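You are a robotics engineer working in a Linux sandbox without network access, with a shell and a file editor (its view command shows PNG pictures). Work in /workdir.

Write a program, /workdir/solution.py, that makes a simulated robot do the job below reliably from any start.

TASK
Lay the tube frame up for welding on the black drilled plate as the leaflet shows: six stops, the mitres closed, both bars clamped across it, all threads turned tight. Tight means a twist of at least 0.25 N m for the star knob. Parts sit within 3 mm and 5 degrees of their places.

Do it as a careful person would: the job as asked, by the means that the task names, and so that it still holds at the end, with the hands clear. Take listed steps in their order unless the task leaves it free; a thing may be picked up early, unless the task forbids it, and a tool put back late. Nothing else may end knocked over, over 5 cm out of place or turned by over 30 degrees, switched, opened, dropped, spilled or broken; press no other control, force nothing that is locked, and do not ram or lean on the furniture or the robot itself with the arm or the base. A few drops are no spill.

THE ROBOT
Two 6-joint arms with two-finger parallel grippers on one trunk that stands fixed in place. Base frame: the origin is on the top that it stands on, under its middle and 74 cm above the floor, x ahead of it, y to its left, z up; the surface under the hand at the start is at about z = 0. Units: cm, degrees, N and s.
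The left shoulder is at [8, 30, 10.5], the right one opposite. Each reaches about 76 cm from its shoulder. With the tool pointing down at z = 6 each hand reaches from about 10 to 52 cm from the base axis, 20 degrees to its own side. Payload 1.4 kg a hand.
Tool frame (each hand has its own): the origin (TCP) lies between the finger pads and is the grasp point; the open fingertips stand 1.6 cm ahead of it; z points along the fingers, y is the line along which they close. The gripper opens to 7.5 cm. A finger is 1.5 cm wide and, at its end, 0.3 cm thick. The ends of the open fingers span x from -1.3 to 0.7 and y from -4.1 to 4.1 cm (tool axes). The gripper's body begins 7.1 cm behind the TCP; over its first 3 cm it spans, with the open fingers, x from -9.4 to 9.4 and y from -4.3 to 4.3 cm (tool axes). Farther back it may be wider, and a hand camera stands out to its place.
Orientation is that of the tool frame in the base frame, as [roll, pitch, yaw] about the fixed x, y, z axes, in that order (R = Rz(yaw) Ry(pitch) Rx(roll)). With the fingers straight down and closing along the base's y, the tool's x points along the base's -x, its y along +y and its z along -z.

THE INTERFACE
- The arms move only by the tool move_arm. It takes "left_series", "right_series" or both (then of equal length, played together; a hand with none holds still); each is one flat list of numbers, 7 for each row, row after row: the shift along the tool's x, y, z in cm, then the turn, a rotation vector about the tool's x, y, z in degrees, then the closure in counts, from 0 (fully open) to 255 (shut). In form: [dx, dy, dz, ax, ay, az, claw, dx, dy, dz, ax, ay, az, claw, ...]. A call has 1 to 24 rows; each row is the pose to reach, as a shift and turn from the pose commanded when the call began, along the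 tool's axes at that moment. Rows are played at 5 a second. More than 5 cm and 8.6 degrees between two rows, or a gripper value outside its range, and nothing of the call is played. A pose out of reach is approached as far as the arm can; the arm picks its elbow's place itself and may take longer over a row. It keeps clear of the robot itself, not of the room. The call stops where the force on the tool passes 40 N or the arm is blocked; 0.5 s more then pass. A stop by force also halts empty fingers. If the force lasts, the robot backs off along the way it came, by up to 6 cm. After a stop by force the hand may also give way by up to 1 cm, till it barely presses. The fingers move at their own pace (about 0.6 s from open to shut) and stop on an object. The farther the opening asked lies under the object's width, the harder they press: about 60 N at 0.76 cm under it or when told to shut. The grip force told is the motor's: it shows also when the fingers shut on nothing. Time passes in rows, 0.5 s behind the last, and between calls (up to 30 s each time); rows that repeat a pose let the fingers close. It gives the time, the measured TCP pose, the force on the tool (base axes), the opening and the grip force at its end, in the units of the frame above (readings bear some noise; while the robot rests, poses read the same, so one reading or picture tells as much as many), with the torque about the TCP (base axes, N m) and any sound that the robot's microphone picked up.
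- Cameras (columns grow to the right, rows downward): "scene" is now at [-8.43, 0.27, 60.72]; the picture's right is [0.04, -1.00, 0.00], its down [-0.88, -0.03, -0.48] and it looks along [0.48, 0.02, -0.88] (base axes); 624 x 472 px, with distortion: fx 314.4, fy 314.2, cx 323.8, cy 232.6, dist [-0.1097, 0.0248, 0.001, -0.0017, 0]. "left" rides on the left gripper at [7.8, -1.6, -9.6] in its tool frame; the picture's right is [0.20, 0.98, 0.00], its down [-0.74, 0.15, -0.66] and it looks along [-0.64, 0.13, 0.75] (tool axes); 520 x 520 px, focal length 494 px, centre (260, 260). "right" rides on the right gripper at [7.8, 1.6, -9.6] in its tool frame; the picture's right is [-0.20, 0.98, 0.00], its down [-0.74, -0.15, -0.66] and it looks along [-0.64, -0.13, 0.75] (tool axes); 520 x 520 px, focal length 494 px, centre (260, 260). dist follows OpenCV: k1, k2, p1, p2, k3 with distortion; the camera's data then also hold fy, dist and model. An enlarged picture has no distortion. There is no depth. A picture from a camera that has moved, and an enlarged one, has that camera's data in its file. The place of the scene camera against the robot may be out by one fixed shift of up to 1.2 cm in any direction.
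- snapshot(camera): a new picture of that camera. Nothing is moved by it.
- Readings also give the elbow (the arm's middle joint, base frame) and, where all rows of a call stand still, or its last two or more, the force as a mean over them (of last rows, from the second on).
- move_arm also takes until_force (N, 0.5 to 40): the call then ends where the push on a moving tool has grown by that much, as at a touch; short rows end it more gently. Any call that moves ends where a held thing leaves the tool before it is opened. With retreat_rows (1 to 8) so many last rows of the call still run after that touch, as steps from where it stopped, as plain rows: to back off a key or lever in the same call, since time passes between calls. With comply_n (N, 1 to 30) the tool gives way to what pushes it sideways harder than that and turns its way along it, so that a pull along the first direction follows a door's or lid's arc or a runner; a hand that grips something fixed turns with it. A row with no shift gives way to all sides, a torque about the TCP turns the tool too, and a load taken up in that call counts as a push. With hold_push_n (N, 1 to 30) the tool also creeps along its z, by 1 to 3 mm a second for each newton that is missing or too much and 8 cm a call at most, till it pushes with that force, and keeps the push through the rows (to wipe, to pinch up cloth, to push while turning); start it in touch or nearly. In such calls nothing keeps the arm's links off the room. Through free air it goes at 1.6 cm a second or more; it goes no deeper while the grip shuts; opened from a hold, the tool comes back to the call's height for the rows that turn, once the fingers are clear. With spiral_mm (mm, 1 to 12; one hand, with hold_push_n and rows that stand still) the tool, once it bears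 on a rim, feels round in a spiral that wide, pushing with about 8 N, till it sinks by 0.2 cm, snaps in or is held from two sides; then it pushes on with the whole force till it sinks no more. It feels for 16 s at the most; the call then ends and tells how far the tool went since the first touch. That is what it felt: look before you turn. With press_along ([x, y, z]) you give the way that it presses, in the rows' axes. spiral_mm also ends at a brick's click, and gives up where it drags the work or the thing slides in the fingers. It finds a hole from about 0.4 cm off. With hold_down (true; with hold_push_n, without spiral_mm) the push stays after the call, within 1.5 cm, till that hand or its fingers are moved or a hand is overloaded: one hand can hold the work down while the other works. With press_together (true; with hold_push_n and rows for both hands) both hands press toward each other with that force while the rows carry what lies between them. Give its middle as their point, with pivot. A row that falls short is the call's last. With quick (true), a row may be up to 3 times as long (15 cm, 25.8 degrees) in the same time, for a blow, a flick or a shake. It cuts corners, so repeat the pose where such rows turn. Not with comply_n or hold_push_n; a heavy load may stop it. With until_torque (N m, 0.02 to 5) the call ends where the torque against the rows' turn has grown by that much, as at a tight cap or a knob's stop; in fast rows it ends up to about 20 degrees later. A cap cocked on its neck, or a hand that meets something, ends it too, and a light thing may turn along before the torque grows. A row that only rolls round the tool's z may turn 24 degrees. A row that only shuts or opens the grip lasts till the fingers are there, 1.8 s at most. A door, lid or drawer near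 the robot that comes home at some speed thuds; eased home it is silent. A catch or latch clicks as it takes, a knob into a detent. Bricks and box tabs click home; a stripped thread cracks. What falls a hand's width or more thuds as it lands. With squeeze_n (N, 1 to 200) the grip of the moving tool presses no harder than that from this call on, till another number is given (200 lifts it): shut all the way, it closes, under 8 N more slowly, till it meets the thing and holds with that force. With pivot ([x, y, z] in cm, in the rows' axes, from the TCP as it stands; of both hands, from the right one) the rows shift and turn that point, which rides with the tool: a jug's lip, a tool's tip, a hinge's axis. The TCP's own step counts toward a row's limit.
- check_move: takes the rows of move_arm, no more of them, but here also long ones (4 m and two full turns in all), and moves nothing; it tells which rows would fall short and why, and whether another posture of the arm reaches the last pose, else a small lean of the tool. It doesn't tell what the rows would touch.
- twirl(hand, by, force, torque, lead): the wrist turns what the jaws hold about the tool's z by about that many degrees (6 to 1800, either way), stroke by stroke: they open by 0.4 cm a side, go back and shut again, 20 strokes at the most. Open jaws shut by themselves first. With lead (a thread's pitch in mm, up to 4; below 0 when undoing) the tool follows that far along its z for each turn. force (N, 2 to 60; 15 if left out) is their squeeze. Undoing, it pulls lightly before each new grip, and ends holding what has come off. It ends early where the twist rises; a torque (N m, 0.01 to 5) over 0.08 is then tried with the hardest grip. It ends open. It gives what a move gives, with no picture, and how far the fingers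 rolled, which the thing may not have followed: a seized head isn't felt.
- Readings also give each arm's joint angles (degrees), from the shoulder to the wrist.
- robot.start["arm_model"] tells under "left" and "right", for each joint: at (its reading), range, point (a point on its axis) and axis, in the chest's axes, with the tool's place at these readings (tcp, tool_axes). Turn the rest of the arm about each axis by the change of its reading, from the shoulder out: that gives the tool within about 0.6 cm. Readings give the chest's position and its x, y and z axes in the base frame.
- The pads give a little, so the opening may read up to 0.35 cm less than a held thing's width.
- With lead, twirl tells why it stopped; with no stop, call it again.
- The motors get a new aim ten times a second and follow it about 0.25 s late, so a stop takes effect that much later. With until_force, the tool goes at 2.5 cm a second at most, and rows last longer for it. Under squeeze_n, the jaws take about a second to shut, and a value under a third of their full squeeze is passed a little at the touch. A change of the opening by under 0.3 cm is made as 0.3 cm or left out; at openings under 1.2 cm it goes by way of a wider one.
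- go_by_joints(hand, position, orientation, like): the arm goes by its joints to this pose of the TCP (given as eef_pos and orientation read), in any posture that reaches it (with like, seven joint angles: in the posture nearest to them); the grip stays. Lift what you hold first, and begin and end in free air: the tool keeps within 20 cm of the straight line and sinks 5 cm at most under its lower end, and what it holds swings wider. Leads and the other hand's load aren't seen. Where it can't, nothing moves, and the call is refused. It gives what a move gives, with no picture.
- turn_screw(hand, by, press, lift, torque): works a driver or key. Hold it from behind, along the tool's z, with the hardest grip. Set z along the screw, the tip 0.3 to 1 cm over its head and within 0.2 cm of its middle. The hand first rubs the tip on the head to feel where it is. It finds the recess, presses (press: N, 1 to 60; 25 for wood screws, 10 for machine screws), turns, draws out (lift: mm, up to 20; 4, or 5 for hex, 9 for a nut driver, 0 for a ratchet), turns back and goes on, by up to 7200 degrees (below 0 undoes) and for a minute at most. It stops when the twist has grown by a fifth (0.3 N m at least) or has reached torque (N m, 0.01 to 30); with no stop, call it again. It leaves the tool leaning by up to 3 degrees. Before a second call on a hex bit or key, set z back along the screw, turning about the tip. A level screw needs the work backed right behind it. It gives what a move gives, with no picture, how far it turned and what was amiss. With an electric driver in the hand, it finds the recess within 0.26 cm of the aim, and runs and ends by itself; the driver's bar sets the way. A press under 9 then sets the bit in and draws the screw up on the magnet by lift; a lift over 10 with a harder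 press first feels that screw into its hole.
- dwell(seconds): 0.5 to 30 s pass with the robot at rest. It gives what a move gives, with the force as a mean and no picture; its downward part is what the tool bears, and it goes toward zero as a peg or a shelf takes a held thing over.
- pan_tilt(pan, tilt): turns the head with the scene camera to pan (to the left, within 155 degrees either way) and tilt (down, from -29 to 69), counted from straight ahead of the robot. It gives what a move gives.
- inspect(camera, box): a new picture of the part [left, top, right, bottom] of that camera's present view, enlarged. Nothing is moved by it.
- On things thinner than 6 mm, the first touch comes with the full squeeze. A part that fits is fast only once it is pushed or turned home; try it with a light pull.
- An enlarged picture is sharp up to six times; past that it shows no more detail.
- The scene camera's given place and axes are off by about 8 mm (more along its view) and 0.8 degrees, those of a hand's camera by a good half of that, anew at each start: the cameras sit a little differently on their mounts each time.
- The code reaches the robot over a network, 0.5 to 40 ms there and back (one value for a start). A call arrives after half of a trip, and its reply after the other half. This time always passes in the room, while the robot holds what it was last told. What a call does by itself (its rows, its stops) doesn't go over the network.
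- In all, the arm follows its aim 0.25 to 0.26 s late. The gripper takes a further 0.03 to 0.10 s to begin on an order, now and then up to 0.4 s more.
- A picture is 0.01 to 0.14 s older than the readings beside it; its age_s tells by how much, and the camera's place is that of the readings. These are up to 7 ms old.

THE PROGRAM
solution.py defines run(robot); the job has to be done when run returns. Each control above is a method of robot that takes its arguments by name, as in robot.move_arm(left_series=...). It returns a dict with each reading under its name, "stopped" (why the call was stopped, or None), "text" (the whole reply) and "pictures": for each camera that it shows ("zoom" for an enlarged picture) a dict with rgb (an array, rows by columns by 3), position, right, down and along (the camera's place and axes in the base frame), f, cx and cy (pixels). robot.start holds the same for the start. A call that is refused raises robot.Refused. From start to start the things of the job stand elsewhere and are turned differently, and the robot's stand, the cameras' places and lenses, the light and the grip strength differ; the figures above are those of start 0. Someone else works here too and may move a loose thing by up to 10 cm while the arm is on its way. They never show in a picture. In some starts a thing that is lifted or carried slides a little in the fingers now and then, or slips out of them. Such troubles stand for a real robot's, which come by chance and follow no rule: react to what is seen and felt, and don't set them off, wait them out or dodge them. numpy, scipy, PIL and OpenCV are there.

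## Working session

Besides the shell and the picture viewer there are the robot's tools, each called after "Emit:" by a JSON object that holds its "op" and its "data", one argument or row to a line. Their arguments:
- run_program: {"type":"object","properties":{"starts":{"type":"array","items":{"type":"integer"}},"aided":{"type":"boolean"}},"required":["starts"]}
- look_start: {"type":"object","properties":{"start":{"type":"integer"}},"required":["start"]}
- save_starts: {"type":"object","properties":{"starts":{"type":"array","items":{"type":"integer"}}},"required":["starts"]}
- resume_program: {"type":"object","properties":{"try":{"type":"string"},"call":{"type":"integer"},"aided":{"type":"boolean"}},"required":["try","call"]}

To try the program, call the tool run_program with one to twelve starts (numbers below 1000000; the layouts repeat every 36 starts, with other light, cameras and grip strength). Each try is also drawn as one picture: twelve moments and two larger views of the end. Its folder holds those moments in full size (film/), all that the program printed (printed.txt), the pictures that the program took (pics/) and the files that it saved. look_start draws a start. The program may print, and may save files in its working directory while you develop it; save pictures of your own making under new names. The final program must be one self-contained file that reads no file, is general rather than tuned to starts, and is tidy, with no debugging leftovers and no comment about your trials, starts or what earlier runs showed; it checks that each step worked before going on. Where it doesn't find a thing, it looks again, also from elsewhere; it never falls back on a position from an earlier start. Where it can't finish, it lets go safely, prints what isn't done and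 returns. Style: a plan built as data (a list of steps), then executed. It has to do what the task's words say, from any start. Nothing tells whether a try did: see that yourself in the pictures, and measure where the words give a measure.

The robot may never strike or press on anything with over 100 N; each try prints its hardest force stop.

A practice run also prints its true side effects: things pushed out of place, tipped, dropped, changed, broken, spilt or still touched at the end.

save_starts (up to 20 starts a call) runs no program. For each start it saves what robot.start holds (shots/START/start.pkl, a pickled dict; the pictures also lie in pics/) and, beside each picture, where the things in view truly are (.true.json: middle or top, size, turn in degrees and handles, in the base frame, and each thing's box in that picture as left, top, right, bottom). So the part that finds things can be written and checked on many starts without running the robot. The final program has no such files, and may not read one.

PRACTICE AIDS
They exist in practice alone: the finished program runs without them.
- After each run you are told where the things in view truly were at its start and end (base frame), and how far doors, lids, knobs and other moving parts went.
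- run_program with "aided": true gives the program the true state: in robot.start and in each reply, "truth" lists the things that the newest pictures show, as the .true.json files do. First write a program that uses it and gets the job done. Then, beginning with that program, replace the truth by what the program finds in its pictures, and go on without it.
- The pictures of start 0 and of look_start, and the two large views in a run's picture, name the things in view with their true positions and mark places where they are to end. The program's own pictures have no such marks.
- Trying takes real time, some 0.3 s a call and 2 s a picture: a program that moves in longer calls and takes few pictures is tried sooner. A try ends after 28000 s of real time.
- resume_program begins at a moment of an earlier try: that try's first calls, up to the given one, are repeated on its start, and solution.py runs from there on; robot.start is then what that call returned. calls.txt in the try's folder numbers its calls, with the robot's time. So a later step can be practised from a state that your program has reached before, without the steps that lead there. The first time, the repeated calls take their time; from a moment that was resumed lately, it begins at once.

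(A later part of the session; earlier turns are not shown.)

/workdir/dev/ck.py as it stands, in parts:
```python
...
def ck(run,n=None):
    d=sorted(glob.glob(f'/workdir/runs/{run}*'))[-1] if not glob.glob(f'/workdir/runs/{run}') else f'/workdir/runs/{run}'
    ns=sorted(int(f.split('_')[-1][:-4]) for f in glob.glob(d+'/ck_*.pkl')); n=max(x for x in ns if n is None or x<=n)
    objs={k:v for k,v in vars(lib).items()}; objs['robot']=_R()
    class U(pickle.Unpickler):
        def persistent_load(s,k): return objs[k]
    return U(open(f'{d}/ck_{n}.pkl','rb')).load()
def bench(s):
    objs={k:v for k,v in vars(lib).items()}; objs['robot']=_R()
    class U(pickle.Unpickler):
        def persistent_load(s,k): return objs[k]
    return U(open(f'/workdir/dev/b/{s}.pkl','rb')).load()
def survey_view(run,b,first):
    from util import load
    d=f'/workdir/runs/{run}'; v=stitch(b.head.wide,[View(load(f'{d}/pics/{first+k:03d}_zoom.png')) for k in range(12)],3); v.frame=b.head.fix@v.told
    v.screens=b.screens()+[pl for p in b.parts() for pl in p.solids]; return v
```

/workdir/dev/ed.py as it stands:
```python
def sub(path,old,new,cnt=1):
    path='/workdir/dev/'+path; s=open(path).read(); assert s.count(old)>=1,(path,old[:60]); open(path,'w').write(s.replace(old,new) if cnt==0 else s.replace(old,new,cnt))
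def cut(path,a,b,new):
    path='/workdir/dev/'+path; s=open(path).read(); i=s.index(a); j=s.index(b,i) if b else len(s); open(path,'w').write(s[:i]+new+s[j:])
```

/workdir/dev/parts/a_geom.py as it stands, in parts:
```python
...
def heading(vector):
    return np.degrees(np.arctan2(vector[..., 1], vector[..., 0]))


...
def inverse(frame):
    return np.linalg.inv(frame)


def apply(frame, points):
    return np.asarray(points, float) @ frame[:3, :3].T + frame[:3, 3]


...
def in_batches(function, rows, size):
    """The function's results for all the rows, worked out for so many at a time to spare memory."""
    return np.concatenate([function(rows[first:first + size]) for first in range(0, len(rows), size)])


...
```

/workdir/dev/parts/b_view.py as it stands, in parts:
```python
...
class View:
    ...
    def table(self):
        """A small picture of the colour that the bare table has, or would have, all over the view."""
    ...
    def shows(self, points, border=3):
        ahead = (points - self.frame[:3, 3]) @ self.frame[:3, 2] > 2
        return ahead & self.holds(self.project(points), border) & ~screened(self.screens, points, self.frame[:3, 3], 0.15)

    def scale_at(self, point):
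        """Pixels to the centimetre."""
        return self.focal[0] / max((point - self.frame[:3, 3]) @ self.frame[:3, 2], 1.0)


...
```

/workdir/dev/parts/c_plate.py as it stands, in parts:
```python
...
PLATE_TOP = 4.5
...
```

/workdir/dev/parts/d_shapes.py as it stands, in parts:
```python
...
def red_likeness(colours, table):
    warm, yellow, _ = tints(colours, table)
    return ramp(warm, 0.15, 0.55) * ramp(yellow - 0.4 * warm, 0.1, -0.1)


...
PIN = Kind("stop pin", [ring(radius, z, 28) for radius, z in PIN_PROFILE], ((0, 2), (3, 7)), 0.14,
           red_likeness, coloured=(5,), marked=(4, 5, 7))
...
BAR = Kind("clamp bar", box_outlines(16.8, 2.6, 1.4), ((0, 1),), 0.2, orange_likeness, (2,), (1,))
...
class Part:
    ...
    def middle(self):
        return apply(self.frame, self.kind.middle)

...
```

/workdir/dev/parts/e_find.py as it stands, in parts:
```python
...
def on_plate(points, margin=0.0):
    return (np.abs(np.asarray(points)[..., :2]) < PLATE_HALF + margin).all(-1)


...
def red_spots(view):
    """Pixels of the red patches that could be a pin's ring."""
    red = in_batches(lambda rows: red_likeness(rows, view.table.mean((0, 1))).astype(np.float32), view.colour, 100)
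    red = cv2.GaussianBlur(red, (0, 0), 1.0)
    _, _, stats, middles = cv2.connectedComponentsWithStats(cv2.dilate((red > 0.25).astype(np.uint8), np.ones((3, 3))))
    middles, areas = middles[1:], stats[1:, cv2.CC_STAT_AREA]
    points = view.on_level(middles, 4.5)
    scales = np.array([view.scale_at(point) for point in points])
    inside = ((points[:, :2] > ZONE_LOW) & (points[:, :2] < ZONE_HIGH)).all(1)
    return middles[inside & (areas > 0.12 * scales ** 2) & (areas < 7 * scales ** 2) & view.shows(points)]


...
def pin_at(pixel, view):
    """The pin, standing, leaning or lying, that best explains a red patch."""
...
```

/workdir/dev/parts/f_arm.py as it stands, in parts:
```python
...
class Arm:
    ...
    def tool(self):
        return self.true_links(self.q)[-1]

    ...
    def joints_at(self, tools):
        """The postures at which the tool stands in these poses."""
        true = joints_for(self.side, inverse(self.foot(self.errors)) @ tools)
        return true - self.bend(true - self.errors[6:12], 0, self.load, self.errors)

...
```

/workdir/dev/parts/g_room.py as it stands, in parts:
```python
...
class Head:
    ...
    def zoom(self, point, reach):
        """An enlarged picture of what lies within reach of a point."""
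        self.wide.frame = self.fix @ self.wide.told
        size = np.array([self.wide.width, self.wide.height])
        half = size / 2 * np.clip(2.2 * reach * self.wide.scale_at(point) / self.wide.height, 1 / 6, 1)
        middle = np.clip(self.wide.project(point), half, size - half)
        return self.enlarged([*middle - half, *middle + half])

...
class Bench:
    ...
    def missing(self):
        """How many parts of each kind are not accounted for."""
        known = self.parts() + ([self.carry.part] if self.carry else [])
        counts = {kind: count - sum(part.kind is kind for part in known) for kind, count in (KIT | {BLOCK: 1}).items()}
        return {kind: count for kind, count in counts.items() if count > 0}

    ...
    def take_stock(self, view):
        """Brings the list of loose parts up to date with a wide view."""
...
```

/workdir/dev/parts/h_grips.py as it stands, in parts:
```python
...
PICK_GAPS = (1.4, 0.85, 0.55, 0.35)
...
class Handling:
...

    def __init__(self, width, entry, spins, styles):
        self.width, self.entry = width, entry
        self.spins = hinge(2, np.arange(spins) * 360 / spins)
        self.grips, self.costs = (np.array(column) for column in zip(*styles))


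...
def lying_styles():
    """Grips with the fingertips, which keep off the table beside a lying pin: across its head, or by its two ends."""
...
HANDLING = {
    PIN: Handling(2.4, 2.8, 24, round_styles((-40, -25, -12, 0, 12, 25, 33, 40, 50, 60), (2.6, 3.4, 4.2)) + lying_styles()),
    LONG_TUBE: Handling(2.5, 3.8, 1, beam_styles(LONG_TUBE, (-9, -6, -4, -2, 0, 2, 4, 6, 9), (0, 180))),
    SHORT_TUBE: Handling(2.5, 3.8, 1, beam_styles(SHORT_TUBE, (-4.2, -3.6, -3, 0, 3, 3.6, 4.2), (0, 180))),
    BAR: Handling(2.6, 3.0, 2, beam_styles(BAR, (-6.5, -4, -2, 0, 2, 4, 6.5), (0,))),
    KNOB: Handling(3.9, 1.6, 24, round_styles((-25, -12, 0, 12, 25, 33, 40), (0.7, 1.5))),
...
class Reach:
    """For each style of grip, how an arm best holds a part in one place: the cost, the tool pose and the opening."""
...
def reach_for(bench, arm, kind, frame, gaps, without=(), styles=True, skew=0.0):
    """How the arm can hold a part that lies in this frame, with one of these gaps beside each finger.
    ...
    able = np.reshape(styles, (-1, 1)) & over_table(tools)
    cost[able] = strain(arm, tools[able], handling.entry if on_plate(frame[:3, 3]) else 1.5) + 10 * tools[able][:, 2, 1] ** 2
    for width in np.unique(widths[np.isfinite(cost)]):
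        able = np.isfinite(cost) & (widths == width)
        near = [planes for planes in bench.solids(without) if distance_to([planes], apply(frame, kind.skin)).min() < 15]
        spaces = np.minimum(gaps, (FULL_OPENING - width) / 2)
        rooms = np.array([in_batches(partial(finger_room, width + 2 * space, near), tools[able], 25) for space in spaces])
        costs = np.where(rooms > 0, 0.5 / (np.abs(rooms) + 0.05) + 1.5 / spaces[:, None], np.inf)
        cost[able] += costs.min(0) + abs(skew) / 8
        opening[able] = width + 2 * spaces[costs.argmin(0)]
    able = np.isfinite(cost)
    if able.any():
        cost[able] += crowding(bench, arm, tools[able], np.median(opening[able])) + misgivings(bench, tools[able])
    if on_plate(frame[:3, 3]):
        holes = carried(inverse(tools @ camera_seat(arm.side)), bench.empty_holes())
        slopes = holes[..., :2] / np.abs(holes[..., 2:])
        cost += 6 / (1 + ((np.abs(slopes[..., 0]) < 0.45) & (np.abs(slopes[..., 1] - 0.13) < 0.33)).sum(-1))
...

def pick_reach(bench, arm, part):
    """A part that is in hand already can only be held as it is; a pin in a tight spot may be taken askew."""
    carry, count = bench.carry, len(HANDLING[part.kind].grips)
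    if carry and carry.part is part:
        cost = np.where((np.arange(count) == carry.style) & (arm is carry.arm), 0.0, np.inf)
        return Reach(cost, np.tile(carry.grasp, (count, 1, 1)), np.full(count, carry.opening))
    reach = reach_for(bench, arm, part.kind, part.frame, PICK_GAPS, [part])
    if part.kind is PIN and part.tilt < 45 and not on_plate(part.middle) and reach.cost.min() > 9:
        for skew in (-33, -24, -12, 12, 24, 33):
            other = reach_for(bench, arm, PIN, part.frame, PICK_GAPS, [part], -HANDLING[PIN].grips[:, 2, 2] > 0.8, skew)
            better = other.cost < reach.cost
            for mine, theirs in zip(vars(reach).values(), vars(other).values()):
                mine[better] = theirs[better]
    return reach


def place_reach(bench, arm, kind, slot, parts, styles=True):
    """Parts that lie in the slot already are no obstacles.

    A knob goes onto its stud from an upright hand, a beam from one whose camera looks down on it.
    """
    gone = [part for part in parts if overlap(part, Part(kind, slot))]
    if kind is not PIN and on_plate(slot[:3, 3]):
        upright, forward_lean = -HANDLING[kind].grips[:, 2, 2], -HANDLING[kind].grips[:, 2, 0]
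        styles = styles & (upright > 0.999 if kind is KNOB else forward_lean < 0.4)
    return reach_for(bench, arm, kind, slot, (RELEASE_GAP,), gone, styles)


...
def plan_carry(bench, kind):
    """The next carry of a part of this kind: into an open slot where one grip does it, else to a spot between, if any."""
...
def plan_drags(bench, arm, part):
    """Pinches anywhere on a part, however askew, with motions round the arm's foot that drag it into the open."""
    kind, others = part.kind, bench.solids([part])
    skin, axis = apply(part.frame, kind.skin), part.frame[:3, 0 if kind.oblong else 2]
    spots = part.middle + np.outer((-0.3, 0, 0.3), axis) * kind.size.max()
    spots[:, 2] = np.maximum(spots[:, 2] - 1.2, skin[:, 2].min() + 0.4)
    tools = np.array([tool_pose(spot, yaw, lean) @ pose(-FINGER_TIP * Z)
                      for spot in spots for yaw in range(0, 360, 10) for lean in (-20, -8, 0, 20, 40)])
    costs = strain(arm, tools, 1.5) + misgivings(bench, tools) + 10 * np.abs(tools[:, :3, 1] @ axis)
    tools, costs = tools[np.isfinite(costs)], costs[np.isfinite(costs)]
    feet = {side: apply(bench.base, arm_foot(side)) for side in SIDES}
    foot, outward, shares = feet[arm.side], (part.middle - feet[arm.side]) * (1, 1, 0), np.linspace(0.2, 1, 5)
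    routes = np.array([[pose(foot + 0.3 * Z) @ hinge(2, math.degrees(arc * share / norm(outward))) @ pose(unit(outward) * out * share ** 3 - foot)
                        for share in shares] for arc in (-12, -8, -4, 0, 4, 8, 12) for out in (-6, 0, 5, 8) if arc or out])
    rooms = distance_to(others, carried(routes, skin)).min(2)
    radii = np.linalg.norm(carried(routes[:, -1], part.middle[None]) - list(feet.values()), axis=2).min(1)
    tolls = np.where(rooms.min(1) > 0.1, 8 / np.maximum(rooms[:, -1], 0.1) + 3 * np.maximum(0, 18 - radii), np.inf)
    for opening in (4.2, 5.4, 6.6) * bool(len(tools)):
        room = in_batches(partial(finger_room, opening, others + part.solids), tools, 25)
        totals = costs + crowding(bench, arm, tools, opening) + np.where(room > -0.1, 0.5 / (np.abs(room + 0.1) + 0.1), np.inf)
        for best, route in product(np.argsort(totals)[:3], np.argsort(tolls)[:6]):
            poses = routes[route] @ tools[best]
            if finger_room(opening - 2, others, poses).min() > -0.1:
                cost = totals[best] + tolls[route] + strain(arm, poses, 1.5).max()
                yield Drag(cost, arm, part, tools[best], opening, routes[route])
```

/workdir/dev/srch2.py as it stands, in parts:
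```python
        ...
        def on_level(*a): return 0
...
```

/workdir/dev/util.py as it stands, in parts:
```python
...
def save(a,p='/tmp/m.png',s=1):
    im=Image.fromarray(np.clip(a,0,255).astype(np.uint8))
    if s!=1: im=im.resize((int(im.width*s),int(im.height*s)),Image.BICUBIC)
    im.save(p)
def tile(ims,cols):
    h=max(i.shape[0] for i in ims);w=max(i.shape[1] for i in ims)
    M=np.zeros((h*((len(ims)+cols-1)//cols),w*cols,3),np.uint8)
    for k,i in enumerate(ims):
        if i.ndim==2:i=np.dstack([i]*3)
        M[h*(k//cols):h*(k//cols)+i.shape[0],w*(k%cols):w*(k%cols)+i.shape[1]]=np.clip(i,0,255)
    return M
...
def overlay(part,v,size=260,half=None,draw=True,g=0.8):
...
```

```bash
cd /workdir/dev; cat lib.py util.py ck.py ed.py; cat expB.py; ls ../runs/043_start14/ | head -50; cat ../runs/043_start14/cks.txt | cut -c1-60; cat ../runs/043_start23/cks.txt | cut -c1-60
```

```text
import glob
for _f in sorted(glob.glob('/workdir/dev/parts/*.py')):
    exec(compile(open(_f).read(),_f,'exec'))
from util import *
import numpy as np, json, cv2, pickle, glob
from PIL import Image
np.set_printoptions(precision=3,suppress=True,linewidth=170)
def load(p):
    p=p[:-4] if p.endswith('.png') else p
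    d=json.load(open(p+'.json')); d={k:(np.array(v) if isinstance(v,list) else v) for k,v in d.items()}
    d['rgb']=np.array(Image.open(p+'.png').convert('RGB')); return d
def save(a,p='/tmp/m.png',s=1):
    im=Image.fromarray(np.clip(a,0,255).astype(np.uint8))
    if s!=1: im=im.resize((int(im.width*s),int(im.height*s)),Image.BICUBIC)
    im.save(p)
def tile(ims,cols):
    h=max(i.shape[0] for i in ims);w=max(i.shape[1] for i in ims)
    M=np.zeros((h*((len(ims)+cols-1)//cols),w*cols,3),np.uint8)
    for k,i in enumerate(ims):
        if i.ndim==2:i=np.dstack([i]*3)
        M[h*(k//cols):h*(k//cols)+i.shape[0],w*(k%cols):w*(k%cols)+i.shape[1]]=np.clip(i,0,255)
    return M
def gridview(v,frame,half,z,den=60,gamma=0.7):
    import lib
    g=lib.level_grid((-half[0],-half[1]),half,z,den); im=lib.sample(v.rgb.astype(np.float32),v.project(lib.apply(frame,g)))
    im=(255*(im/255)**gamma).astype(np.uint8).copy()
    for x in np.arange(-int(half[0]),half[0],0.5):
        for y in np.arange(-int(half[1]),half[1],0.5):
            cv2.circle(im,(int((y+half[1])*den),int((x+half[0])*den)),2 if (x%1==0 and y%1==0) else 1,(0,255,0) if x==0 or y==0 else (0,0,255),-1)
    return im
def overlay(part,v,size=260,half=None,draw=True,g=0.8):
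    import lib
    s=v.scale_at(part.middle); h=half or max(part.kind.size)*0.62+0.3; z=size/(2*h*s); c=v.project(part.middle)
    M=np.array([[z,0,size/2-z*c[0]],[0,z,size/2-z*c[1]]]); im=cv2.warpAffine(v.rgb,M,(size,size),flags=cv2.INTER_CUBIC); im=(255*(im/255)**g).astype(np.uint8)
    if draw:
        _,px,n,_=lib.visible_edges(part,v)
        for p in px*z+M[:,2]: cv2.circle(im,(int(p[0]*16),int(p[1]*16)),10,(0,255,0),-1,cv2.LINE_AA,4)
        cv2.putText(im,f'{part.support:.2f} {part.colour:.2f} {part.seen:.2f}',(3,14),0,0.45,(255,255,0),1)
    return im
def plot(series,w=520,h=260,title='',lines=True):
    im=np.full((h,w,3),255,np.uint8); xs=np.concatenate([np.asarray(s[0],float) for s in series]); ys=np.concatenate([np.asarray(s[1],float) for s in series])
    x0,x1,y0,y1=xs.min(),xs.max()+1e-9,ys.min(),ys.max()+1e-9
    f=lambda x,y:(int(10+(x-x0)/(x1-x0)*(w-20)),int(h-10-(y-y0)/(y1-y0)*(h-30)))
    cv2.line(im,f(x0,0),f(x1,0),(200,200,200)); cv2.line(im,f(0,y0),f(0,y1),(200,200,200))
    for (x,y),c in zip(series,[(200,0,0),(0,0,220),(0,150,0),(0,0,0)]):
        P=[f(a,b) for a,b in zip(x,y)]
        for p in P: cv2.circle(im,p,2,c,-1)
        if lines:
            for p,q in zip(P,P[1:]): cv2.line(im,p,q,c,1,cv2.LINE_AA)
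    cv2.putText(im,f'{title} x {x0:.2f}..{x1:.2f} y {y0:.2f}..{y1:.2f}',(5,14),0,0.45,(0,0,0),1); return im
from lib import *
import lib,sys
sys.modules.setdefault('__main__')
class _R:
    class Refused(Exception): pass
    n=0
def trace(*a): pass
def checkpoint(*a): pass
lib.trace=trace; lib.checkpoint=checkpoint
def ck(run,n=None):
    d=sorted(glob.glob(f'/workdir/runs/{run}*'))[-1] if not glob.glob(f'/workdir/runs/{run}') else f'/workdir/runs/{run}'
    ns=sorted(int(f.split('_')[-1][:-4]) for f in glob.glob(d+'/ck_*.pkl')); n=max(x for x in ns if n is None or x<=n)
    objs={k:v for k,v in vars(lib).items()}; objs['robot']=_R()
    class U(pickle.Unpickler):
        def persistent_load(s,k): return objs[k]
    return U(open(f'{d}/ck_{n}.pkl','rb')).load()
def bench(s):
    objs={k:v for k,v in vars(lib).items()}; objs['robot']=_R()
    class U(pickle.Unpickler):
        def persistent_load(s,k): return objs[k]
    return U(open(f'/workdir/dev/b/{s}.pkl','rb')).load()
def survey_view(run,b,first):
    from util import load
    d=f'/workdir/runs/{run}'; v=stitch(b.head.wide,[View(load(f'{d}/pics/{first+k:03d}_zoom.png')) for k in range(12)],3); v.frame=b.head.fix@v.told
    v.screens=b.screens()+[pl for p in b.parts() for pl in p.solids]; return v
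def sub(path,old,new,cnt=1):
    path='/workdir/dev/'+path; s=open(path).read(); assert s.count(old)>=1,(path,old[:60]); open(path,'w').write(s.replace(old,new) if cnt==0 else s.replace(old,new,cnt))
def cut(path,a,b,new):
    path='/workdir/dev/'+path; s=open(path).read(); i=s.index(a); j=s.index(b,i) if b else len(s); open(path,'w').write(s[:i]+new+s[j:])
MOST_SETBACKS=2
PLAN[5:]=[]; LIMIT[0]=480
def main(robot):
    b=restore(robot,'/workdir/runs/034_start3/ck_193.pkl')
    b.arms['left'].other,b.arms['right'].other=b.arms['right'],b.arms['left']
    print([s.aim for s in execute(b,4)]); stand_down(b)
def run(robot): guarded(main,robot)
calls.txt
ck_1004.pkl
ck_101.pkl
ck_1067.pkl
ck_121.pkl
ck_147.pkl
ck_173.pkl
ck_218.pkl
ck_240.pkl
ck_32.pkl
ck_321.pkl
ck_403.pkl
ck_472.pkl
ck_54.pkl
ck_548.pkl
ck_628.pkl
ck_706.pkl
ck_776.pkl
ck_80.pkl
ck_858.pkl
ck_935.pkl
cks.txt
film
film.png
lags.pkl
pics
printed.txt
solution.py
tr
trace.txt
32 step 1 next 154s cpu 38 [('insp', 24, 37, 0), ('go_b', 2,
54 step 2 next 247s cpu 46 [('insp', 24, 37, 0), ('go_b', 2,
80 step 3 next 326s cpu 53 [('insp', 24, 37, 0), ('go_b', 2,
80 step 4 next 326s cpu 53 [('insp', 24, 37, 0), ('go_b', 2,
101 stop pin 392s cpu 61 [('insp', 24, 37, 0), ('go_b', 2, 1
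121 stop pin 450s cpu 67 [('insp', 24, 37, 0), ('go_b', 2, 1
147 stop pin 533s cpu 74 [('insp', 24, 37, 0), ('go_b', 2, 1
173 stop pin 612s cpu 80 [('insp', 24, 37, 0), ('go_b', 2, 1
218 recovered, step 4 750s cpu 100 [('insp', 40, 63, 0), ('g
240 stop pin 810s cpu 102 [('insp', 40, 63, 0), ('go_b', 4, 
321 recovered, step 4 1091s cpu 135 [('insp', 57, 89, 0), ('
403 recovered, step 4 1349s cpu 174 [('insp', 74, 121, 0), (
472 recovered, step 4 1583s cpu 209 [('insp', 91, 146, 0), (
548 recovered, step 4 1830s cpu 246 [('insp', 108, 170, 0), 
628 recovered, step 4 2084s cpu 287 [('insp', 125, 193, 0), 
706 recovered, step 4 2322s cpu 322 [('insp', 142, 219, 0), 
776 recovered, step 4 2545s cpu 354 [('insp', 159, 239, 0), 
858 recovered, step 4 2797s cpu 391 [('insp', 176, 258, 0), 
935 recovered, step 4 3044s cpu 424 [('insp', 193, 279, 0), 
1004 recovered, step 4 3263s cpu 459 [('insp', 210, 299, 0),
1067 end 3486s cpu 479 [('insp', 210, 299, 0), ('go_b', 4, 1
34 step 1 next 216s cpu 45 [('insp', 24, 37, 0), ('go_b', 2,
58 step 2 next 296s cpu 52 [('insp', 24, 37, 0), ('go_b', 2,
84 step 3 next 379s cpu 59 [('insp', 24, 37, 0), ('go_b', 2,
84 step 4 next 379s cpu 59 [('insp', 24, 37, 0), ('go_b', 2,
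103 stop pin 450s cpu 70 [('insp', 24, 37, 0), ('go_b', 2, 1
123 stop pin 513s cpu 78 [('insp', 24, 37, 0), ('go_b', 2, 1
149 stop pin 605s cpu 86 [('insp', 24, 37, 0), ('go_b', 2, 1
198 recovered, step 4 748s cpu 114 [('insp', 40, 60, 0), ('g
224 stop pin 825s cpu 119 [('insp', 40, 60, 0), ('go_b', 2, 
260 stop pin 925s cpu 123 [('insp', 40, 60, 0), ('go_b', 2, 
260 step 5 next 925s cpu 123 [('insp', 40, 60, 0), ('go_b', 
303 long tube 1014s cpu 126 [('insp', 52, 81, 0), ('go_b', 2
339 long tube 1085s cpu 128 [('insp', 60, 93, 0), ('go_b', 2
339 step 6 next 1085s cpu 128 [('insp', 60, 93, 0), ('go_b',
339 step 7 next 1085s cpu 128 [('insp', 60, 93, 0), ('go_b',
370 short tube 1146s cpu 131 [('insp', 64, 100, 0), ('go_b',
412 short tube 1244s cpu 135 [('insp', 69, 110, 0), ('go_b',
412 step 8 next 1244s cpu 135 [('insp', 69, 110, 0), ('go_b'
471 recovered, step 8 1386s cpu 151 [('insp', 101, 167, 0), 
508 mitres 1473s cpu 152 [('insp', 115, 197, 0), ('go_b', 2,
508 step 9 next 1473s cpu 152 [('insp', 115, 197, 0), ('go_b
520 step 10 next 1496s cpu 153 [('insp', 127, 219, 0), ('go_
550 clamp bar 1567s cpu 155 [('insp', 130, 225, 0), ('go_b',
580 recovered, step 10 1628s cpu 166 [('insp', 155, 260, 0),
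607 recovered, step 10 1681s cpu 177 [('insp', 180, 294, 0),
634 recovered, step 10 1734s cpu 189 [('insp', 205, 327, 0),
661 recovered, step 10 1781s cpu 200 [('insp', 230, 358, 0),
688 recovered, step 10 1825s cpu 211 [('insp', 255, 386, 0),
715 recovered, step 10 1871s cpu 222 [('insp', 280, 414, 0),
742 recovered, step 10 1915s cpu 233 [('insp', 305, 442, 0),
770 recovered, step 10 1965s cpu 244 [('insp', 330, 475, 0),
797 recovered, step 10 2020s cpu 255 [('insp', 355, 514, 0),
800 end 2029s cpu 256 [('insp', 355, 514, 0), ('go_b', 4, 16
```

```bash
cd /workdir/dev; cp -r parts parts_bak7; cat > /tmp/t1.py <<'E'
import sys; sys.path.insert(0,'/workdir/dev')
from ck import *
b=ck('043_start14',321); v=survey_view('043_start14',b,349)
px=np.array([1328.,686.])
for z in (4.5,5,5.5,6.5): p=v.on_level(px[None],z); print(z,p,v.shows(p))
red = in_batches(lambda rows: red_likeness(rows, v.table.mean((0, 1))).astype(np.float32), v.colour, 100)
red = cv2.GaussianBlur(red, (0, 0), 1.0)
_, _, stats, middles = cv2.connectedComponentsWithStats(cv2.dilate((red > 0.25).astype(np.uint8), np.ones((3, 3))))
for s,m in zip(stats[1:],middles[1:]):
    p=v.on_level(m[None],4.5)
    if np.abs(p[0,:2]).max()<25: print(m,s[4]/v.scale_at(p[0])**2,p,v.shows(p), v.shows(v.on_level(m[None],5.5)))
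p=pin_at(px,v); print(p.middle,p.tilt,p.merit,p.support)
save(overlay(p,v,400,6))
E
OMP_NUM_THREADS=1 python3 /tmp/t1.py
```

```text
4.5 [[ 6.829 -0.886  4.5  ]] [False]
5 [[ 6.39  -0.894  5.   ]] [ True]
5.5 [[ 5.951 -0.902  5.5  ]] [ True]
6.5 [[ 5.072 -0.918  6.5  ]] [ True]
[1099.878  510.373] 3.4069180332146654 [[24.854 17.309  4.5  ]] [False] [False]
[1466.406  518.429] 1.889021975236523 [[ 23.934 -11.51    4.5  ]] [False] [ True]
[1495.894  517.571] 1.8347433280948813 [[ 24.031 -13.813   4.5  ]] [False] [ True]
[1195.889  523.556] 1.042974077853379 [[23.348  9.607  4.5  ]] [False] [False]
[1245.077  530.744] 1.0132253967273444 [[22.54  5.72  4.5 ]] [False] [ True]
[1457.606  639.622] 2.2665707699666346 [[ 11.224 -10.185   4.5  ]] [False] [False]
[1342.643  696.485] 2.463629217154074 [[ 5.879 -1.917  4.5  ]] [False] [ True]
[1086.495  752.106] 2.200635445688057 [[ 0.94  15.388  4.5  ]] [False] [False]
[1540.747  755.312] 1.9374800531600493 [[  0.807 -15.231   4.5  ]] [False] [False]
[1148.543  885.372] 1.8446345090257548 [[-9.506 10.185  4.5  ]] [False] [False]
[1472.711  888.17 ] 1.8289469875355195 [[ -9.579 -10.078   4.5  ]] [False] [False]
[ 5.591 -0.733  5.689] 89.97457927033322 0.6528925619834711 0.6528925619834711
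```

```bash
cd /workdir/runs; for d in 0[2-4]*; do if [ -f $d/trace.txt ]; then n=$(grep -c "carry" $d/trace.txt); s=$(grep -n -i "slip\|left the\|leaves" $d/trace.txt | grep -v "has left its" | head -3 | cut -c1-170); last=$(grep "STEP" $d/trace.txt | tail -1 | cut -c1-40); if [ -n "$s" ]; then echo "$d carries $n $last"; grep -B12 -i "TEXT.*\(slip\|left the\|leaves\)" $d/trace.txt | grep "carry\|TEXT" | cut -c1-200 | grep -i "carry\|slip\|left the\|leaves"; fi; fi; done; ls -d 0[2-4]* | wc -l
```

```text
034_start18 carries 20 [732] STEP 14 check the work 1281.90 122
[322] carry short tube left 1 12.23 [-3.51 48.09 -0.01] [ 0.   12.45  4.5 ] [ 37.  11. 115.  34.  -4. -11.] [-28.  11. 104.  47.   8.  26.] 4.50
[332] TEXT move_arm ['stopped in row 1 (left hand): the held thing left the tool; the commanded pose is now the measured one']
034_start28 carries 15 [849] STEP 10 lay the bars across 1325.5
[194] carry stop pin right 1 14.24 [  0.13 -35.97   1.19] [-10.   10.    2.3] [-40.  39.  86.  76.  17. -40.] [ 71.  -2. 141. -20. -24. -12.] 4.40
[204] TEXT move_arm ['stopped in row 6 (right hand): the held thing left the tool; the commanded pose is now the measured one']
040_start3 carries 1 [220] STEP 4 set the six stops 432.50 44
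[251] carry stop pin right None 60.80 [-15.68 -30.97   1.2 ] [-27.08  21.96   1.2 ] [-45.   5. 132.  62.   5. -12.] [ 78.  43.  74.  66.  20. -74.] 3.10
[261] TEXT move_arm ['stopped in row 5 (right hand): the held thing left the tool; the commanded pose is now the measured one']
041_start31 carries 17 [857] STEP 14 check the work 1028.50 151
[305] carry long tube left 1 12.71 [-6.05 23.5  -0.02] [7.45 0.   4.5 ] [-28.  -9. 136.  40.  11.  34.] [-39.  47.  50.  73. -16. -49.] 5.30
[314] TEXT move_arm ['stopped in row 6 (left hand): the held thing left the tool; the commanded pose is now the measured one']
043_start14 carries 6 [1004] STEP 4 set the six stops 2479.20 
[173] carry stop pin left 3 9.07 [-11.88 -20.43   0.24] [10.  10.   2.3] [-70.  44.  62.  53.  -9. -32.] [ -32.   34.   74.   72.   -0. -103.] 5.20
[191] TEXT move_arm ['stopped in row 15 (left hand): the held thing left the tool; the commanded pose is now the measured one']
88
```

```bash
cd /workdir/dev; python3 - <<'E'
from ed import *
sub('parts/e_find.py','''    points = view.on_level(middles, 4.5)
    scales''','''    points = view.on_level(middles, 4.5)
    points = np.where(on_plate(points, 1)[:, None], view.on_level(middles, PLATE_TOP + 1.5), points)
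    scales''')
E
cat > /tmp/t2.py <<'E'
import sys; sys.path.insert(0,'/workdir/dev')
from ck import *
import time
b=ck('043_start23',581)
p=[p for p in b.loose if p.kind is BAR][0]
print(apply(inverse(b.base),p.middle),heading((inverse(b.base)@p.frame)[:3,0]))
for q in b.loose: print(q.kind.name,apply(inverse(b.base),q.middle))
for arm in b.arms.values():
  for skew in (0,-4,4,-8,8,-12,12,-18,18,-24,24):
    t=time.time(); r=reach_for(b,arm,BAR,p.frame,PICK_GAPS,[p],True,skew); c=r.cost+HANDLING[BAR].costs; print(arm.side,skew,c.min(),c.argmin(),np.isfinite(c).sum(),r.opening[c.argmin()],arm.joints_at(r.tool[c.argmin()]).round(),round(time.time()-t,2))
E
OMP_NUM_THREADS=1 python3 /tmp/t2.py; grep -n "stock\|carry clamp\|SETB" ../runs/043_start23/trace.txt | cut -c1-420 | head -14
```

```text
[ 55.663 -21.123   0.649] 101.33562089781788
clamp bar [ 55.663 -21.123   0.649]
blue block [ 24.777 -11.336   1.368]
star knob [37.239 -7.709  1.48 ]
star knob [ 43.072 -30.506   1.48 ]
left 0 inf 0 0 0.0 [nan nan nan nan nan nan] 0.0
left -4 inf 0 0 0.0 [nan nan nan nan nan nan] 0.0
left 4 inf 0 0 0.0 [nan nan nan nan nan nan] 0.0
left -8 inf 0 0 0.0 [nan nan nan nan nan nan] 0.0
left 8 inf 0 0 0.0 [nan nan nan nan nan nan] 0.0
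left -12 inf 0 0 0.0 [nan nan nan nan nan nan] 0.0
left 12 inf 0 0 0.0 [nan nan nan nan nan nan] 0.0
left -18 inf 0 0 0.0 [nan nan nan nan nan nan] 0.0
left 18 inf 0 0 0.0 [nan nan nan nan nan nan] 0.02
left -24 inf 0 0 0.0 [nan nan nan nan nan nan] 0.0
left 24 inf 0 0 0.0 [nan nan nan nan nan nan] 0.02
right 0 inf 0 0 0.0 [nan nan nan nan nan nan] 0.0
right -4 7.032057511126405 47 35 5.6 [17. 62. 34. 82. -2. 90.] 0.09
right 4 7.1206258954288675 33 36 5.6 [ 10.  62.  35.  81.  -2. -82.] 0.08
right -8 7.597603206104145 47 43 4.7 [17. 54. 50. 70. -3. 90.] 0.17
right 8 7.584101900525229 47 42 4.7 [  7.  54.  49.  70.  -1. -80.] 0.15
right -12 inf 0 0 6.0 [ 18.  53.  60.  59. -28.  89.] 0.14
right 12 inf 0 0 0.0 [nan nan nan nan nan nan] 0.14
right -18 inf 0 0 6.3 [ 18.  48.  72.  47. -29.  89.] 0.14
right 18 inf 0 0 0.0 [nan nan nan nan nan nan] 0.16
right -24 inf 0 0 6.6 [ 18.  43.  81.  36. -29.  89.] 0.14
right 24 inf 0 0 0.0 [nan nan nan nan nan nan] 0.15
1:[12] stock [('clamp ', 55.7, -21.1, 0.7, 0, 0.98), ('clamp ', 8.7, -18.2, 0.6, 0, 0.79), ('blue b', 24.8, -11.3, 1.4, 0, 0.72), ('star k', 37.2, -7.7, 1.5, 0, 0.99), ('stop p', 29.2, -30.8, 2.7, 0, 0.91), ('star k', 43.1, -30.5, 1.5, 0, 0.9), ('short ', 28.8, 62.8, 1.2, 0, 0.85), ('stop p', 44.7, -4.8, 2.7, 0, 0.85), ('stop p', 11.2, 10.1, 2.7, 0, 0.82), ('stop p', 35.1, -21.6, 2.7, 0, 0.81), ('stop p', 12.8, -27.3
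5:[34] stock [('clamp ', 55.7, -21.1, 0.7, 0, 0.98), ('clamp ', 8.7, -18.2, 0.6, 0, 0.81), ('blue b', 24.8, -11.3, 1.4, 0, 0.7), ('star k', 37.2, -7.7, 1.5, 0, 0.99), ('short ', 28.9, 62.8, 1.2, 0, 0.93), ('short ', 28.1, 51.8, 1.2, 0, 0.91), ('stop p', 18.3, -32.6, 2.7, 0, 0.87), ('star k', 43.1, -30.5, 1.5, 0, 0.86), ('stop p', 44.7, -4.8, 2.7, 0, 0.85), ('stop p', 11.1, 10.1, 2.7, 0, 0.84), ('stop p', 29.2, -30.8,
71:[176] SETBACK the stop pin is not seen to lie where it was put
76:[198] stock [('clamp ', 55.7, -21.1, 0.6, 0, 0.98), ('clamp ', 8.7, -18.2, 0.7, 0, 0.78), ('blue b', 24.8, -11.3, 1.4, 0, 0.71), ('star k', 37.2, -7.7, 1.5, 0, 0.97), ('short ', 28.8, 62.8, 1.2, 0, 0.95), ('short ', 28.1, 51.8, 1.2, 0, 0.94), ('star k', 43.1, -30.5, 1.5, 0, 0.89), ('stop p', 18.3, -32.6, 2.7, 0, 0.85), ('stop p', 12.8, -27.3, 2.7, 0, 0.84), ('long t', 19.7, 46.0, 1.2, 0, 0.8), ('long t', 27.3, 38.
262:[441] SETBACK the short tube is not seen to lie where it was put
273:[471] stock [('clamp ', 55.7, -21.1, 0.6, 0, 0.98), ('clamp ', 8.7, -18.2, 0.6, 0, 0.81), ('blue b', 24.8, -11.3, 1.4, 0, 0.73), ('star k', 37.2, -7.7, 1.5, 0, 0.99), ('star k', 43.1, -30.5, 1.5, 0, 0.89), ('short ', 29.6, 27.7, 5.8, 0, 0.63)] {}
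313:[520] carry clamp bar left 1 14.68 [-20.48 -33.58  -0.05] [0. 5. 7.] [-84.  50.  54.  69.  18.  71.] [-19.  -4. 115.  50.   6.  19.] 5.40
332:[550] SETBACK no clamp bar is found that can be brought to its place
344:[580] stock [('clamp ', 55.7, -21.1, 0.6, 0, 0.98), ('blue b', 24.8, -11.3, 1.4, 0, 0.73), ('star k', 37.2, -7.7, 1.5, 0, 0.99), ('star k', 43.1, -30.5, 1.5, 0, 0.87)] {}
348:[580] SETBACK no clamp bar is found that can be brought to its place
360:[607] stock [('clamp ', 55.7, -21.1, 0.6, 0, 0.98), ('blue b', 24.8, -11.3, 1.4, 0, 0.71), ('star k', 37.2, -7.7, 1.5, 0, 0.99), ('star k', 43.1, -30.5, 1.5, 0, 0.88)] {}
364:[607] SETBACK no clamp bar is found that can be brought to its place
376:[634] stock [('clamp ', 55.7, -21.1, 0.6, 0, 0.98), ('blue b', 24.8, -11.3, 1.4, 0, 0.72), ('star k', 37.2, -7.7, 1.5, 0, 0.99), ('star k', 43.1, -30.5, 1.5, 0, 0.89)] {}
380:[634] SETBACK no clamp bar is found that can be brought to its place
```

```bash
cd /workdir/dev; python3 - <<'E'
from ed import *
sub('parts/h_grips.py','''    def __init__(self, width, entry, spins, styles):
        self.width, self.entry = width, entry
''','''    def __init__(self, width, entry, spins, styles, skews=(4, 8)):
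        self.width, self.entry, self.skews = width, entry, skews
''')
sub('parts/h_grips.py','''(2.6, 3.4, 4.2)) + lying_styles()),''','''(2.6, 3.4, 4.2)) + lying_styles(),
                  skews=(12, 24, 33)),''')
sub('parts/h_grips.py','''costs.min(0) + abs(skew) / 8''','''costs.min(0) + 4 * abs(skew) / max(handling.skews)''')
cut('parts/h_grips.py','def pick_reach','def place_reach','''def pick_reach(bench, arm, part):
    """A part that is in hand already can only be held as it is; one in a tight spot or far out may be taken askew."""
    carry, handling = bench.carry, HANDLING[part.kind]
    count = len(handling.grips)
    if carry and carry.part is part:
        cost = np.where((np.arange(count) == carry.style) & (arm is carry.arm), 0.0, np.inf)
        return Reach(cost, np.tile(carry.grasp, (count, 1, 1)), np.full(count, carry.opening))
    reach = reach_for(bench, arm, part.kind, part.frame, PICK_GAPS, [part])
    if part.tilt < 45 and not on_plate(part.middle) and reach.cost.min() > 9:
        for skew in np.outer((-1, 1), handling.skews).ravel():
            other = reach_for(bench, arm, part.kind, part.frame, PICK_GAPS, [part], -handling.grips[:, 2, 2] > 0.8, skew)
            better = other.cost < reach.cost
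            for mine, theirs in zip(vars(reach).values(), vars(other).values()):
                mine[better] = theirs[better]
    return reach


''')
sub('parts/h_grips.py','3 * np.maximum(0, 18 - radii), np.inf)','3 * np.abs(radii - np.clip(radii, 18, 42)), np.inf)')
E
cat > /tmp/t2.py <<'E'
import sys; sys.path.insert(0,'/workdir/dev')
from ck import *
import time
b=ck('043_start23',581)
t=time.time(); c=plan_carry(b,BAR); print(c.cost,c.arm.side,c.number,c.slot[:3,3],c.arm.joints_at(c.grasp).round(),time.time()-t)
b=ck('043_start14',321); v=survey_view('043_start14',b,349); b.take_stock(v); print(b.missing(),[(p.kind.name,p.middle.round(1),round(p.tilt)) for p in b.loose if p.kind is PIN])
t=time.time(); c=plan_carry(b,PIN); print(c.cost,c.arm.side,c.number,c.slot[:3,3],c.arm.joints_at(c.grasp).round(),c.opening,time.time()-t)
E
OMP_NUM_THREADS=1 python3 /tmp/t2.py; sed -n 60,72p ../runs/043_start23/trace.txt | cut -c1-250; sed -n 245,263p ../runs/043_start23/trace.txt | cut -c1-250; grep -n "head short" ../runs/043_start13/trace.txt | cut -c1-200
```

```text
19.1834093112721 right 0 [ 0. -5.  7.] [ 23.  59.  43.  74. -15.  84.] 0.5847377777099609
{} [('stop pin', array([ 6. , -1.1,  5.7]), 90)]
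35.19219396199353 right None [-10.    5.    2.3] [ 41.  14. 107.  20.   1.  -1.] 5.199999999999999 4.621740102767944
[166] holes 7 [ 0.16  0.05 -0.08 -0.05  0.16 -0.06]
[166] load stop p m0.88 s0.92 c0.97 v0.83 #20 [ 0.01  0.07 -0.05  0.15 -0.29 -0.11]
[168] holes 4 [-0.02  0.06  0.03  0.05  0.01 -0.03]
[168] load stop p m0.89 s0.95 c0.97 v0.71 #21 [-0.    0.01  0.02  0.12  0.06 -0.05]
[168] aim [ 0.24 -0.09 -0.33] [ 0.03 -0.26  0.12 -0.2  -0.06  0.03]
[170] holes 5 [ 0.04  0.02  0.02  0.06 -0.06 -0.07]
[170] load stop p m0.91 s0.95 c0.98 v0.82 #22 [ 0.07  0.02 -0.12  0.13 -1.26 -0.19]
[170] aim [-0.06 -0.02 -0.16] [ 0.   -0.44  0.15 -0.07  0.13  0.06]
[171] enter [0.01 0.01 0.12] [0.0, 5.2, 0.3]
[172] down [-0.03  0.    0.04] [1.8, 3.1, 0.9]
[176] measure stop p m0.16 s0.27 c0.50 v0.37 #23 [-0.02  0.02  0.03 -0.07 -0.21  0.  ]
[176] SETBACK the stop pin is not seen to lie where it was put
[195] head stop p m0.92 s0.95 c0.97 v0.86 #24 [-0.09  0.02  0.2  -0.13 -0.53  0.  ]
[417] mitres 0 0.00 0.05 [0.04 0.17] [0.07 0.23]
[420] head short  m0.63 s1.00 c0.97 v0.42 #102 [-0.02  0.05 -0.    0.01  0.   -0.16]
[420] mitres 1 0.25 0.00 [-0.02  0.05] [-0.14  0.19]
[424] refind short  m0.58 s1.00 c0.95 v0.29 #103 [ 0.   -0.01 -0.02]
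[425] TEXT check_move ['every row is in reach']
[428] refind short  m0.58 s0.98 c0.61 v0.40 #104 [-0.25 -0.09 -0.05]
[428] miss [ 0.11  0.11 -0.15]
[429] grip 2.48 50.50
[430] holes 2 [ 0.08 -0.18  0.17 -0.71  0.1  -0.3 ]
[431] ends short  m0.00 s0.97 c0.00 v0.00 #105 0.50
[431] load short  m0.00 s1.00 c0.00 v0.00 #106 [-0.1   0.   -0.13  0.47 -0.6   0.27]
[432] work [-0.07  0.13] [0. 0.]
[433] work [-0.05  0.05] [-0.03  0.11]
[434] work [-0.04  0.05] [-0.05  0.16]
[435] work [-0.04  0.04] [-0.06  0.21]
[436] work [-0.03  0.03] [-0.08  0.24]
[441] measure short  m0.19 s0.29 c0.98 v0.49 #107 #108 [ 0.04  0.1  -0.01 -0.   -0.01  0.12]
[441] SETBACK the short tube is not seen to lie where it was put
[460] head stop p m0.92 s0.95 c0.97 v0.86 #109 [-0.1  -0.03  0.18  0.1  -0.52  0.  ]
296:[503] head short  m0.62 s0.98 c0.99 v0.41 #137 [ 0.16  0.1  -0.    0.05 -0.    0.73]
314:[531] head short  m0.63 s1.00 c0.99 v0.42 #144 [ 0.01  0.08 -0.01 -0.03  0.    0.15]
328:[557] head short  m0.63 s1.00 c0.99 v0.42 #151 [ 0.26  0.21 -0.    0.05 -0.    0.95]
346:[585] head short  m0.63 s1.00 c0.97 v0.42 #158 [-0.03  0.13 -0.01 -0.03  0.    0.04]
357:[596] head short  m0.63 s1.00 c0.97 v0.42 #169 [-0.03  0.13 -0.01 -0.03  0.    0.03]
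358:[597] head short  m0.63 s1.00 c0.99 v0.42 #170 [ 0.28  0.22 -0.    0.04 -0.    1.03]
495:[884] head short  m0.63 s1.00 c0.97 v0.42 #215 [-0.03  0.13 -0.01 -0.03  0.    0.03]
496:[885] head short  m0.63 s1.00 c0.99 v0.42 #216 [ 0.28  0.22 -0.    0.04 -0.    1.03]
```

```bash
cd /workdir/runs/043_start13; grep -n "TRUE\|mitres\|measure short\|measure long\|head long\|work \[" trace.txt | cut -c1-330; python3 - <<'E'
import sys; sys.path.insert(0,'/workdir/dev')
from util import *
ims=[cv2.imread(f'tr/{n}.jpg')[...,::-1] for n in (137,151,169,170)]
fs=sorted(glob.glob('pics/*zoom.png')); print(fs[-16:])
save(tile(ims,4))
E
```

```text
124:[238] measure long t m0.87 s0.97 c0.99 v0.62 #47 #48 #49 [ 0.13 -0.04 -0.03 -0.1   0.16  0.28]
157:[283] measure long t m0.22 s0.40 c1.00 v0.43 #67 #68 #69 [ 0.01  0.05  0.   -0.01 -0.03 -0.58]
165:[309] head long t m0.84 s1.00 c0.99 v0.41 #76 #77 [ 0.1  -0.04 -0.03 -0.08  0.32  0.49]
166:[311] head long t m0.81 s0.99 c0.94 v0.37 #78 #79 [ 0.1   0.07 -0.03  0.12 -0.21  1.42]
190:[339] measure long t m0.84 s0.99 c0.96 v0.43 #89 #90 #91 [ 0.17 -0.16 -0.04  0.12 -0.02  0.06]
213:[370] measure long t m0.83 s0.99 c0.96 v0.43 #103 #104 #105 [ 0.1  -0.15 -0.04  0.14 -0.02  0.01]
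246:[421] work [-0.04  0.06] [0. 0.]
247:[422] work [0.13 0.09] [-0.01  0.05]
248:[423] work [-0.01  0.02] [0.04 0.13]
249:[428] measure short  m0.58 s1.00 c0.99 v0.28 #118 #119 [ 0.01  0.12 -0.02 -0.03 -0.02  0.37]
287:[487] work [-0.13  0.17] [0. 0.]
288:[488] work [-0.2  0. ] [-0.05  0.15]
289:[489] work [-0.13  0.09] [-0.13  0.15]
290:[490] work [-0.01  0.17] [-0.19  0.23]
291:[491] work [-0.17 -0.06] [-0.19  0.38]
292:[492] work [-0.14  0.04] [-0.26  0.33]
293:[493] work [-0.14  0.05] [-0.32  0.37]
294:[498] measure short  m0.61 s0.98 c1.00 v0.41 #135 #136 [ 0.16  0.09 -0.02  0.06  0.02  0.75]
295:[498] STEP 8 close the mitres 735.80 799.60
297:[503] mitres 0 0.09 0.25 [0.16 0.1 ] [0.14 0.19]
306:[515] work [-0.16  0.2 ] [0. 0.]
307:[516] work [-0.16  0.  ] [-0.07  0.15]
308:[517] work [-0.14 -0.03] [-0.13  0.15]
309:[518] work [-0.14 -0.02] [-0.19  0.13]
310:[519] work [-0.14  0.  ] [-0.24  0.11]
311:[520] work [-0.12  0.03] [-0.3   0.12]
312:[521] work [-0.12  0.03] [-0.34  0.15]
313:[526] measure short  m0.62 s1.00 c1.00 v0.39 #142 #143 [ 0.26  0.2  -0.02  0.06  0.02  1.  ]
315:[531] mitres 1 0.17 0.08 [0.01 0.08] [-0.04  0.24]
324:[544] work [0.02 0.24] [0. 0.]
325:[545] work [-0.04  0.15] [0.01 0.15]
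326:[546] work [-0.01  0.03] [-0.01  0.29]
327:[551] measure short  m0.59 s1.00 c0.97 v0.30 #149 #150 [-0.03  0.13  0.01 -0.03  0.01  0.08]
329:[557] mitres 0 0.10 0.12 [0.26 0.21] [0.14 0.2 ]
338:[569] work [-0.16  0.16] [0. 0.]
339:[570] work [-0.2   0.01] [-0.06  0.14]
340:[571] work [-0.17 -0.02] [-0.14  0.15]
341:[572] work [-0.13 -0.01] [-0.21  0.13]
342:[573] work [-0.13  0.04] [-0.26  0.13]
343:[574] work [-0.13  0.04] [-0.32  0.17]
344:[575] work [-0.13  0.02] [-0.37  0.2 ]
345:[580] measure short  m0.62 s1.00 c1.00 v0.39 #156 #157 [ 0.28  0.21 -0.02  0.06  0.02  1.07]
347:[585] mitres 1 0.09 0.08 [-0.03  0.13] [-0.04  0.24]
355:[593] head long t m0.67 s0.91 c0.99 v0.42 #165 #166 [ 0.12 -0.17 -0.01 -0.09  0.    0.  ]
356:[595] head long t m0.57 s1.00 c0.98 v0.25 #167 #168 [ 0.1  -0.13 -0.01  0.13  0.01  0.01]
493:[881] head long t m0.62 s0.88 c0.98 v0.38 #211 #212 [ 0.12 -0.17 -0.   -0.06  0.    0.  ]
494:[883] head long t m0.54 s1.00 c0.98 v0.19 #213 #214 [ 0.1  -0.13 -0.    0.09  0.01  0.02]
502:[893] TRUE lo -0.00,-0.15 z5.8 y0.0 | lo 0.20,-0.15 z5.8 y0.0 | sh -0.10,0.15 z5.8 y1.0 | sh 0.10,0.15 z5.8 y0.0 | cl -0.10,0.00 z7.7 y0.0 | cl 0.10,0.00 z7.7 y0.0 | st 0.00,0.00 z9.9 | st 0.00,0.00 z9.9
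['pics/930_zoom.png', 'pics/931_zoom.png', 'pics/932_zoom.png', 'pics/933_zoom.png', 'pics/934_zoom.png', 'pics/935_zoom.png', 'pics/936_zoom.png', 'pics/937_zoom.png', 'pics/938_zoom.png', 'pics/939_zoom.png', 'pics/940_zoom.png', 'pics/941_zoom.png', 'pics/942_zoom.png', 'pics/943_zoom.png', 'pics/944_zoom.png', 'pics/945_zoom.png']
```

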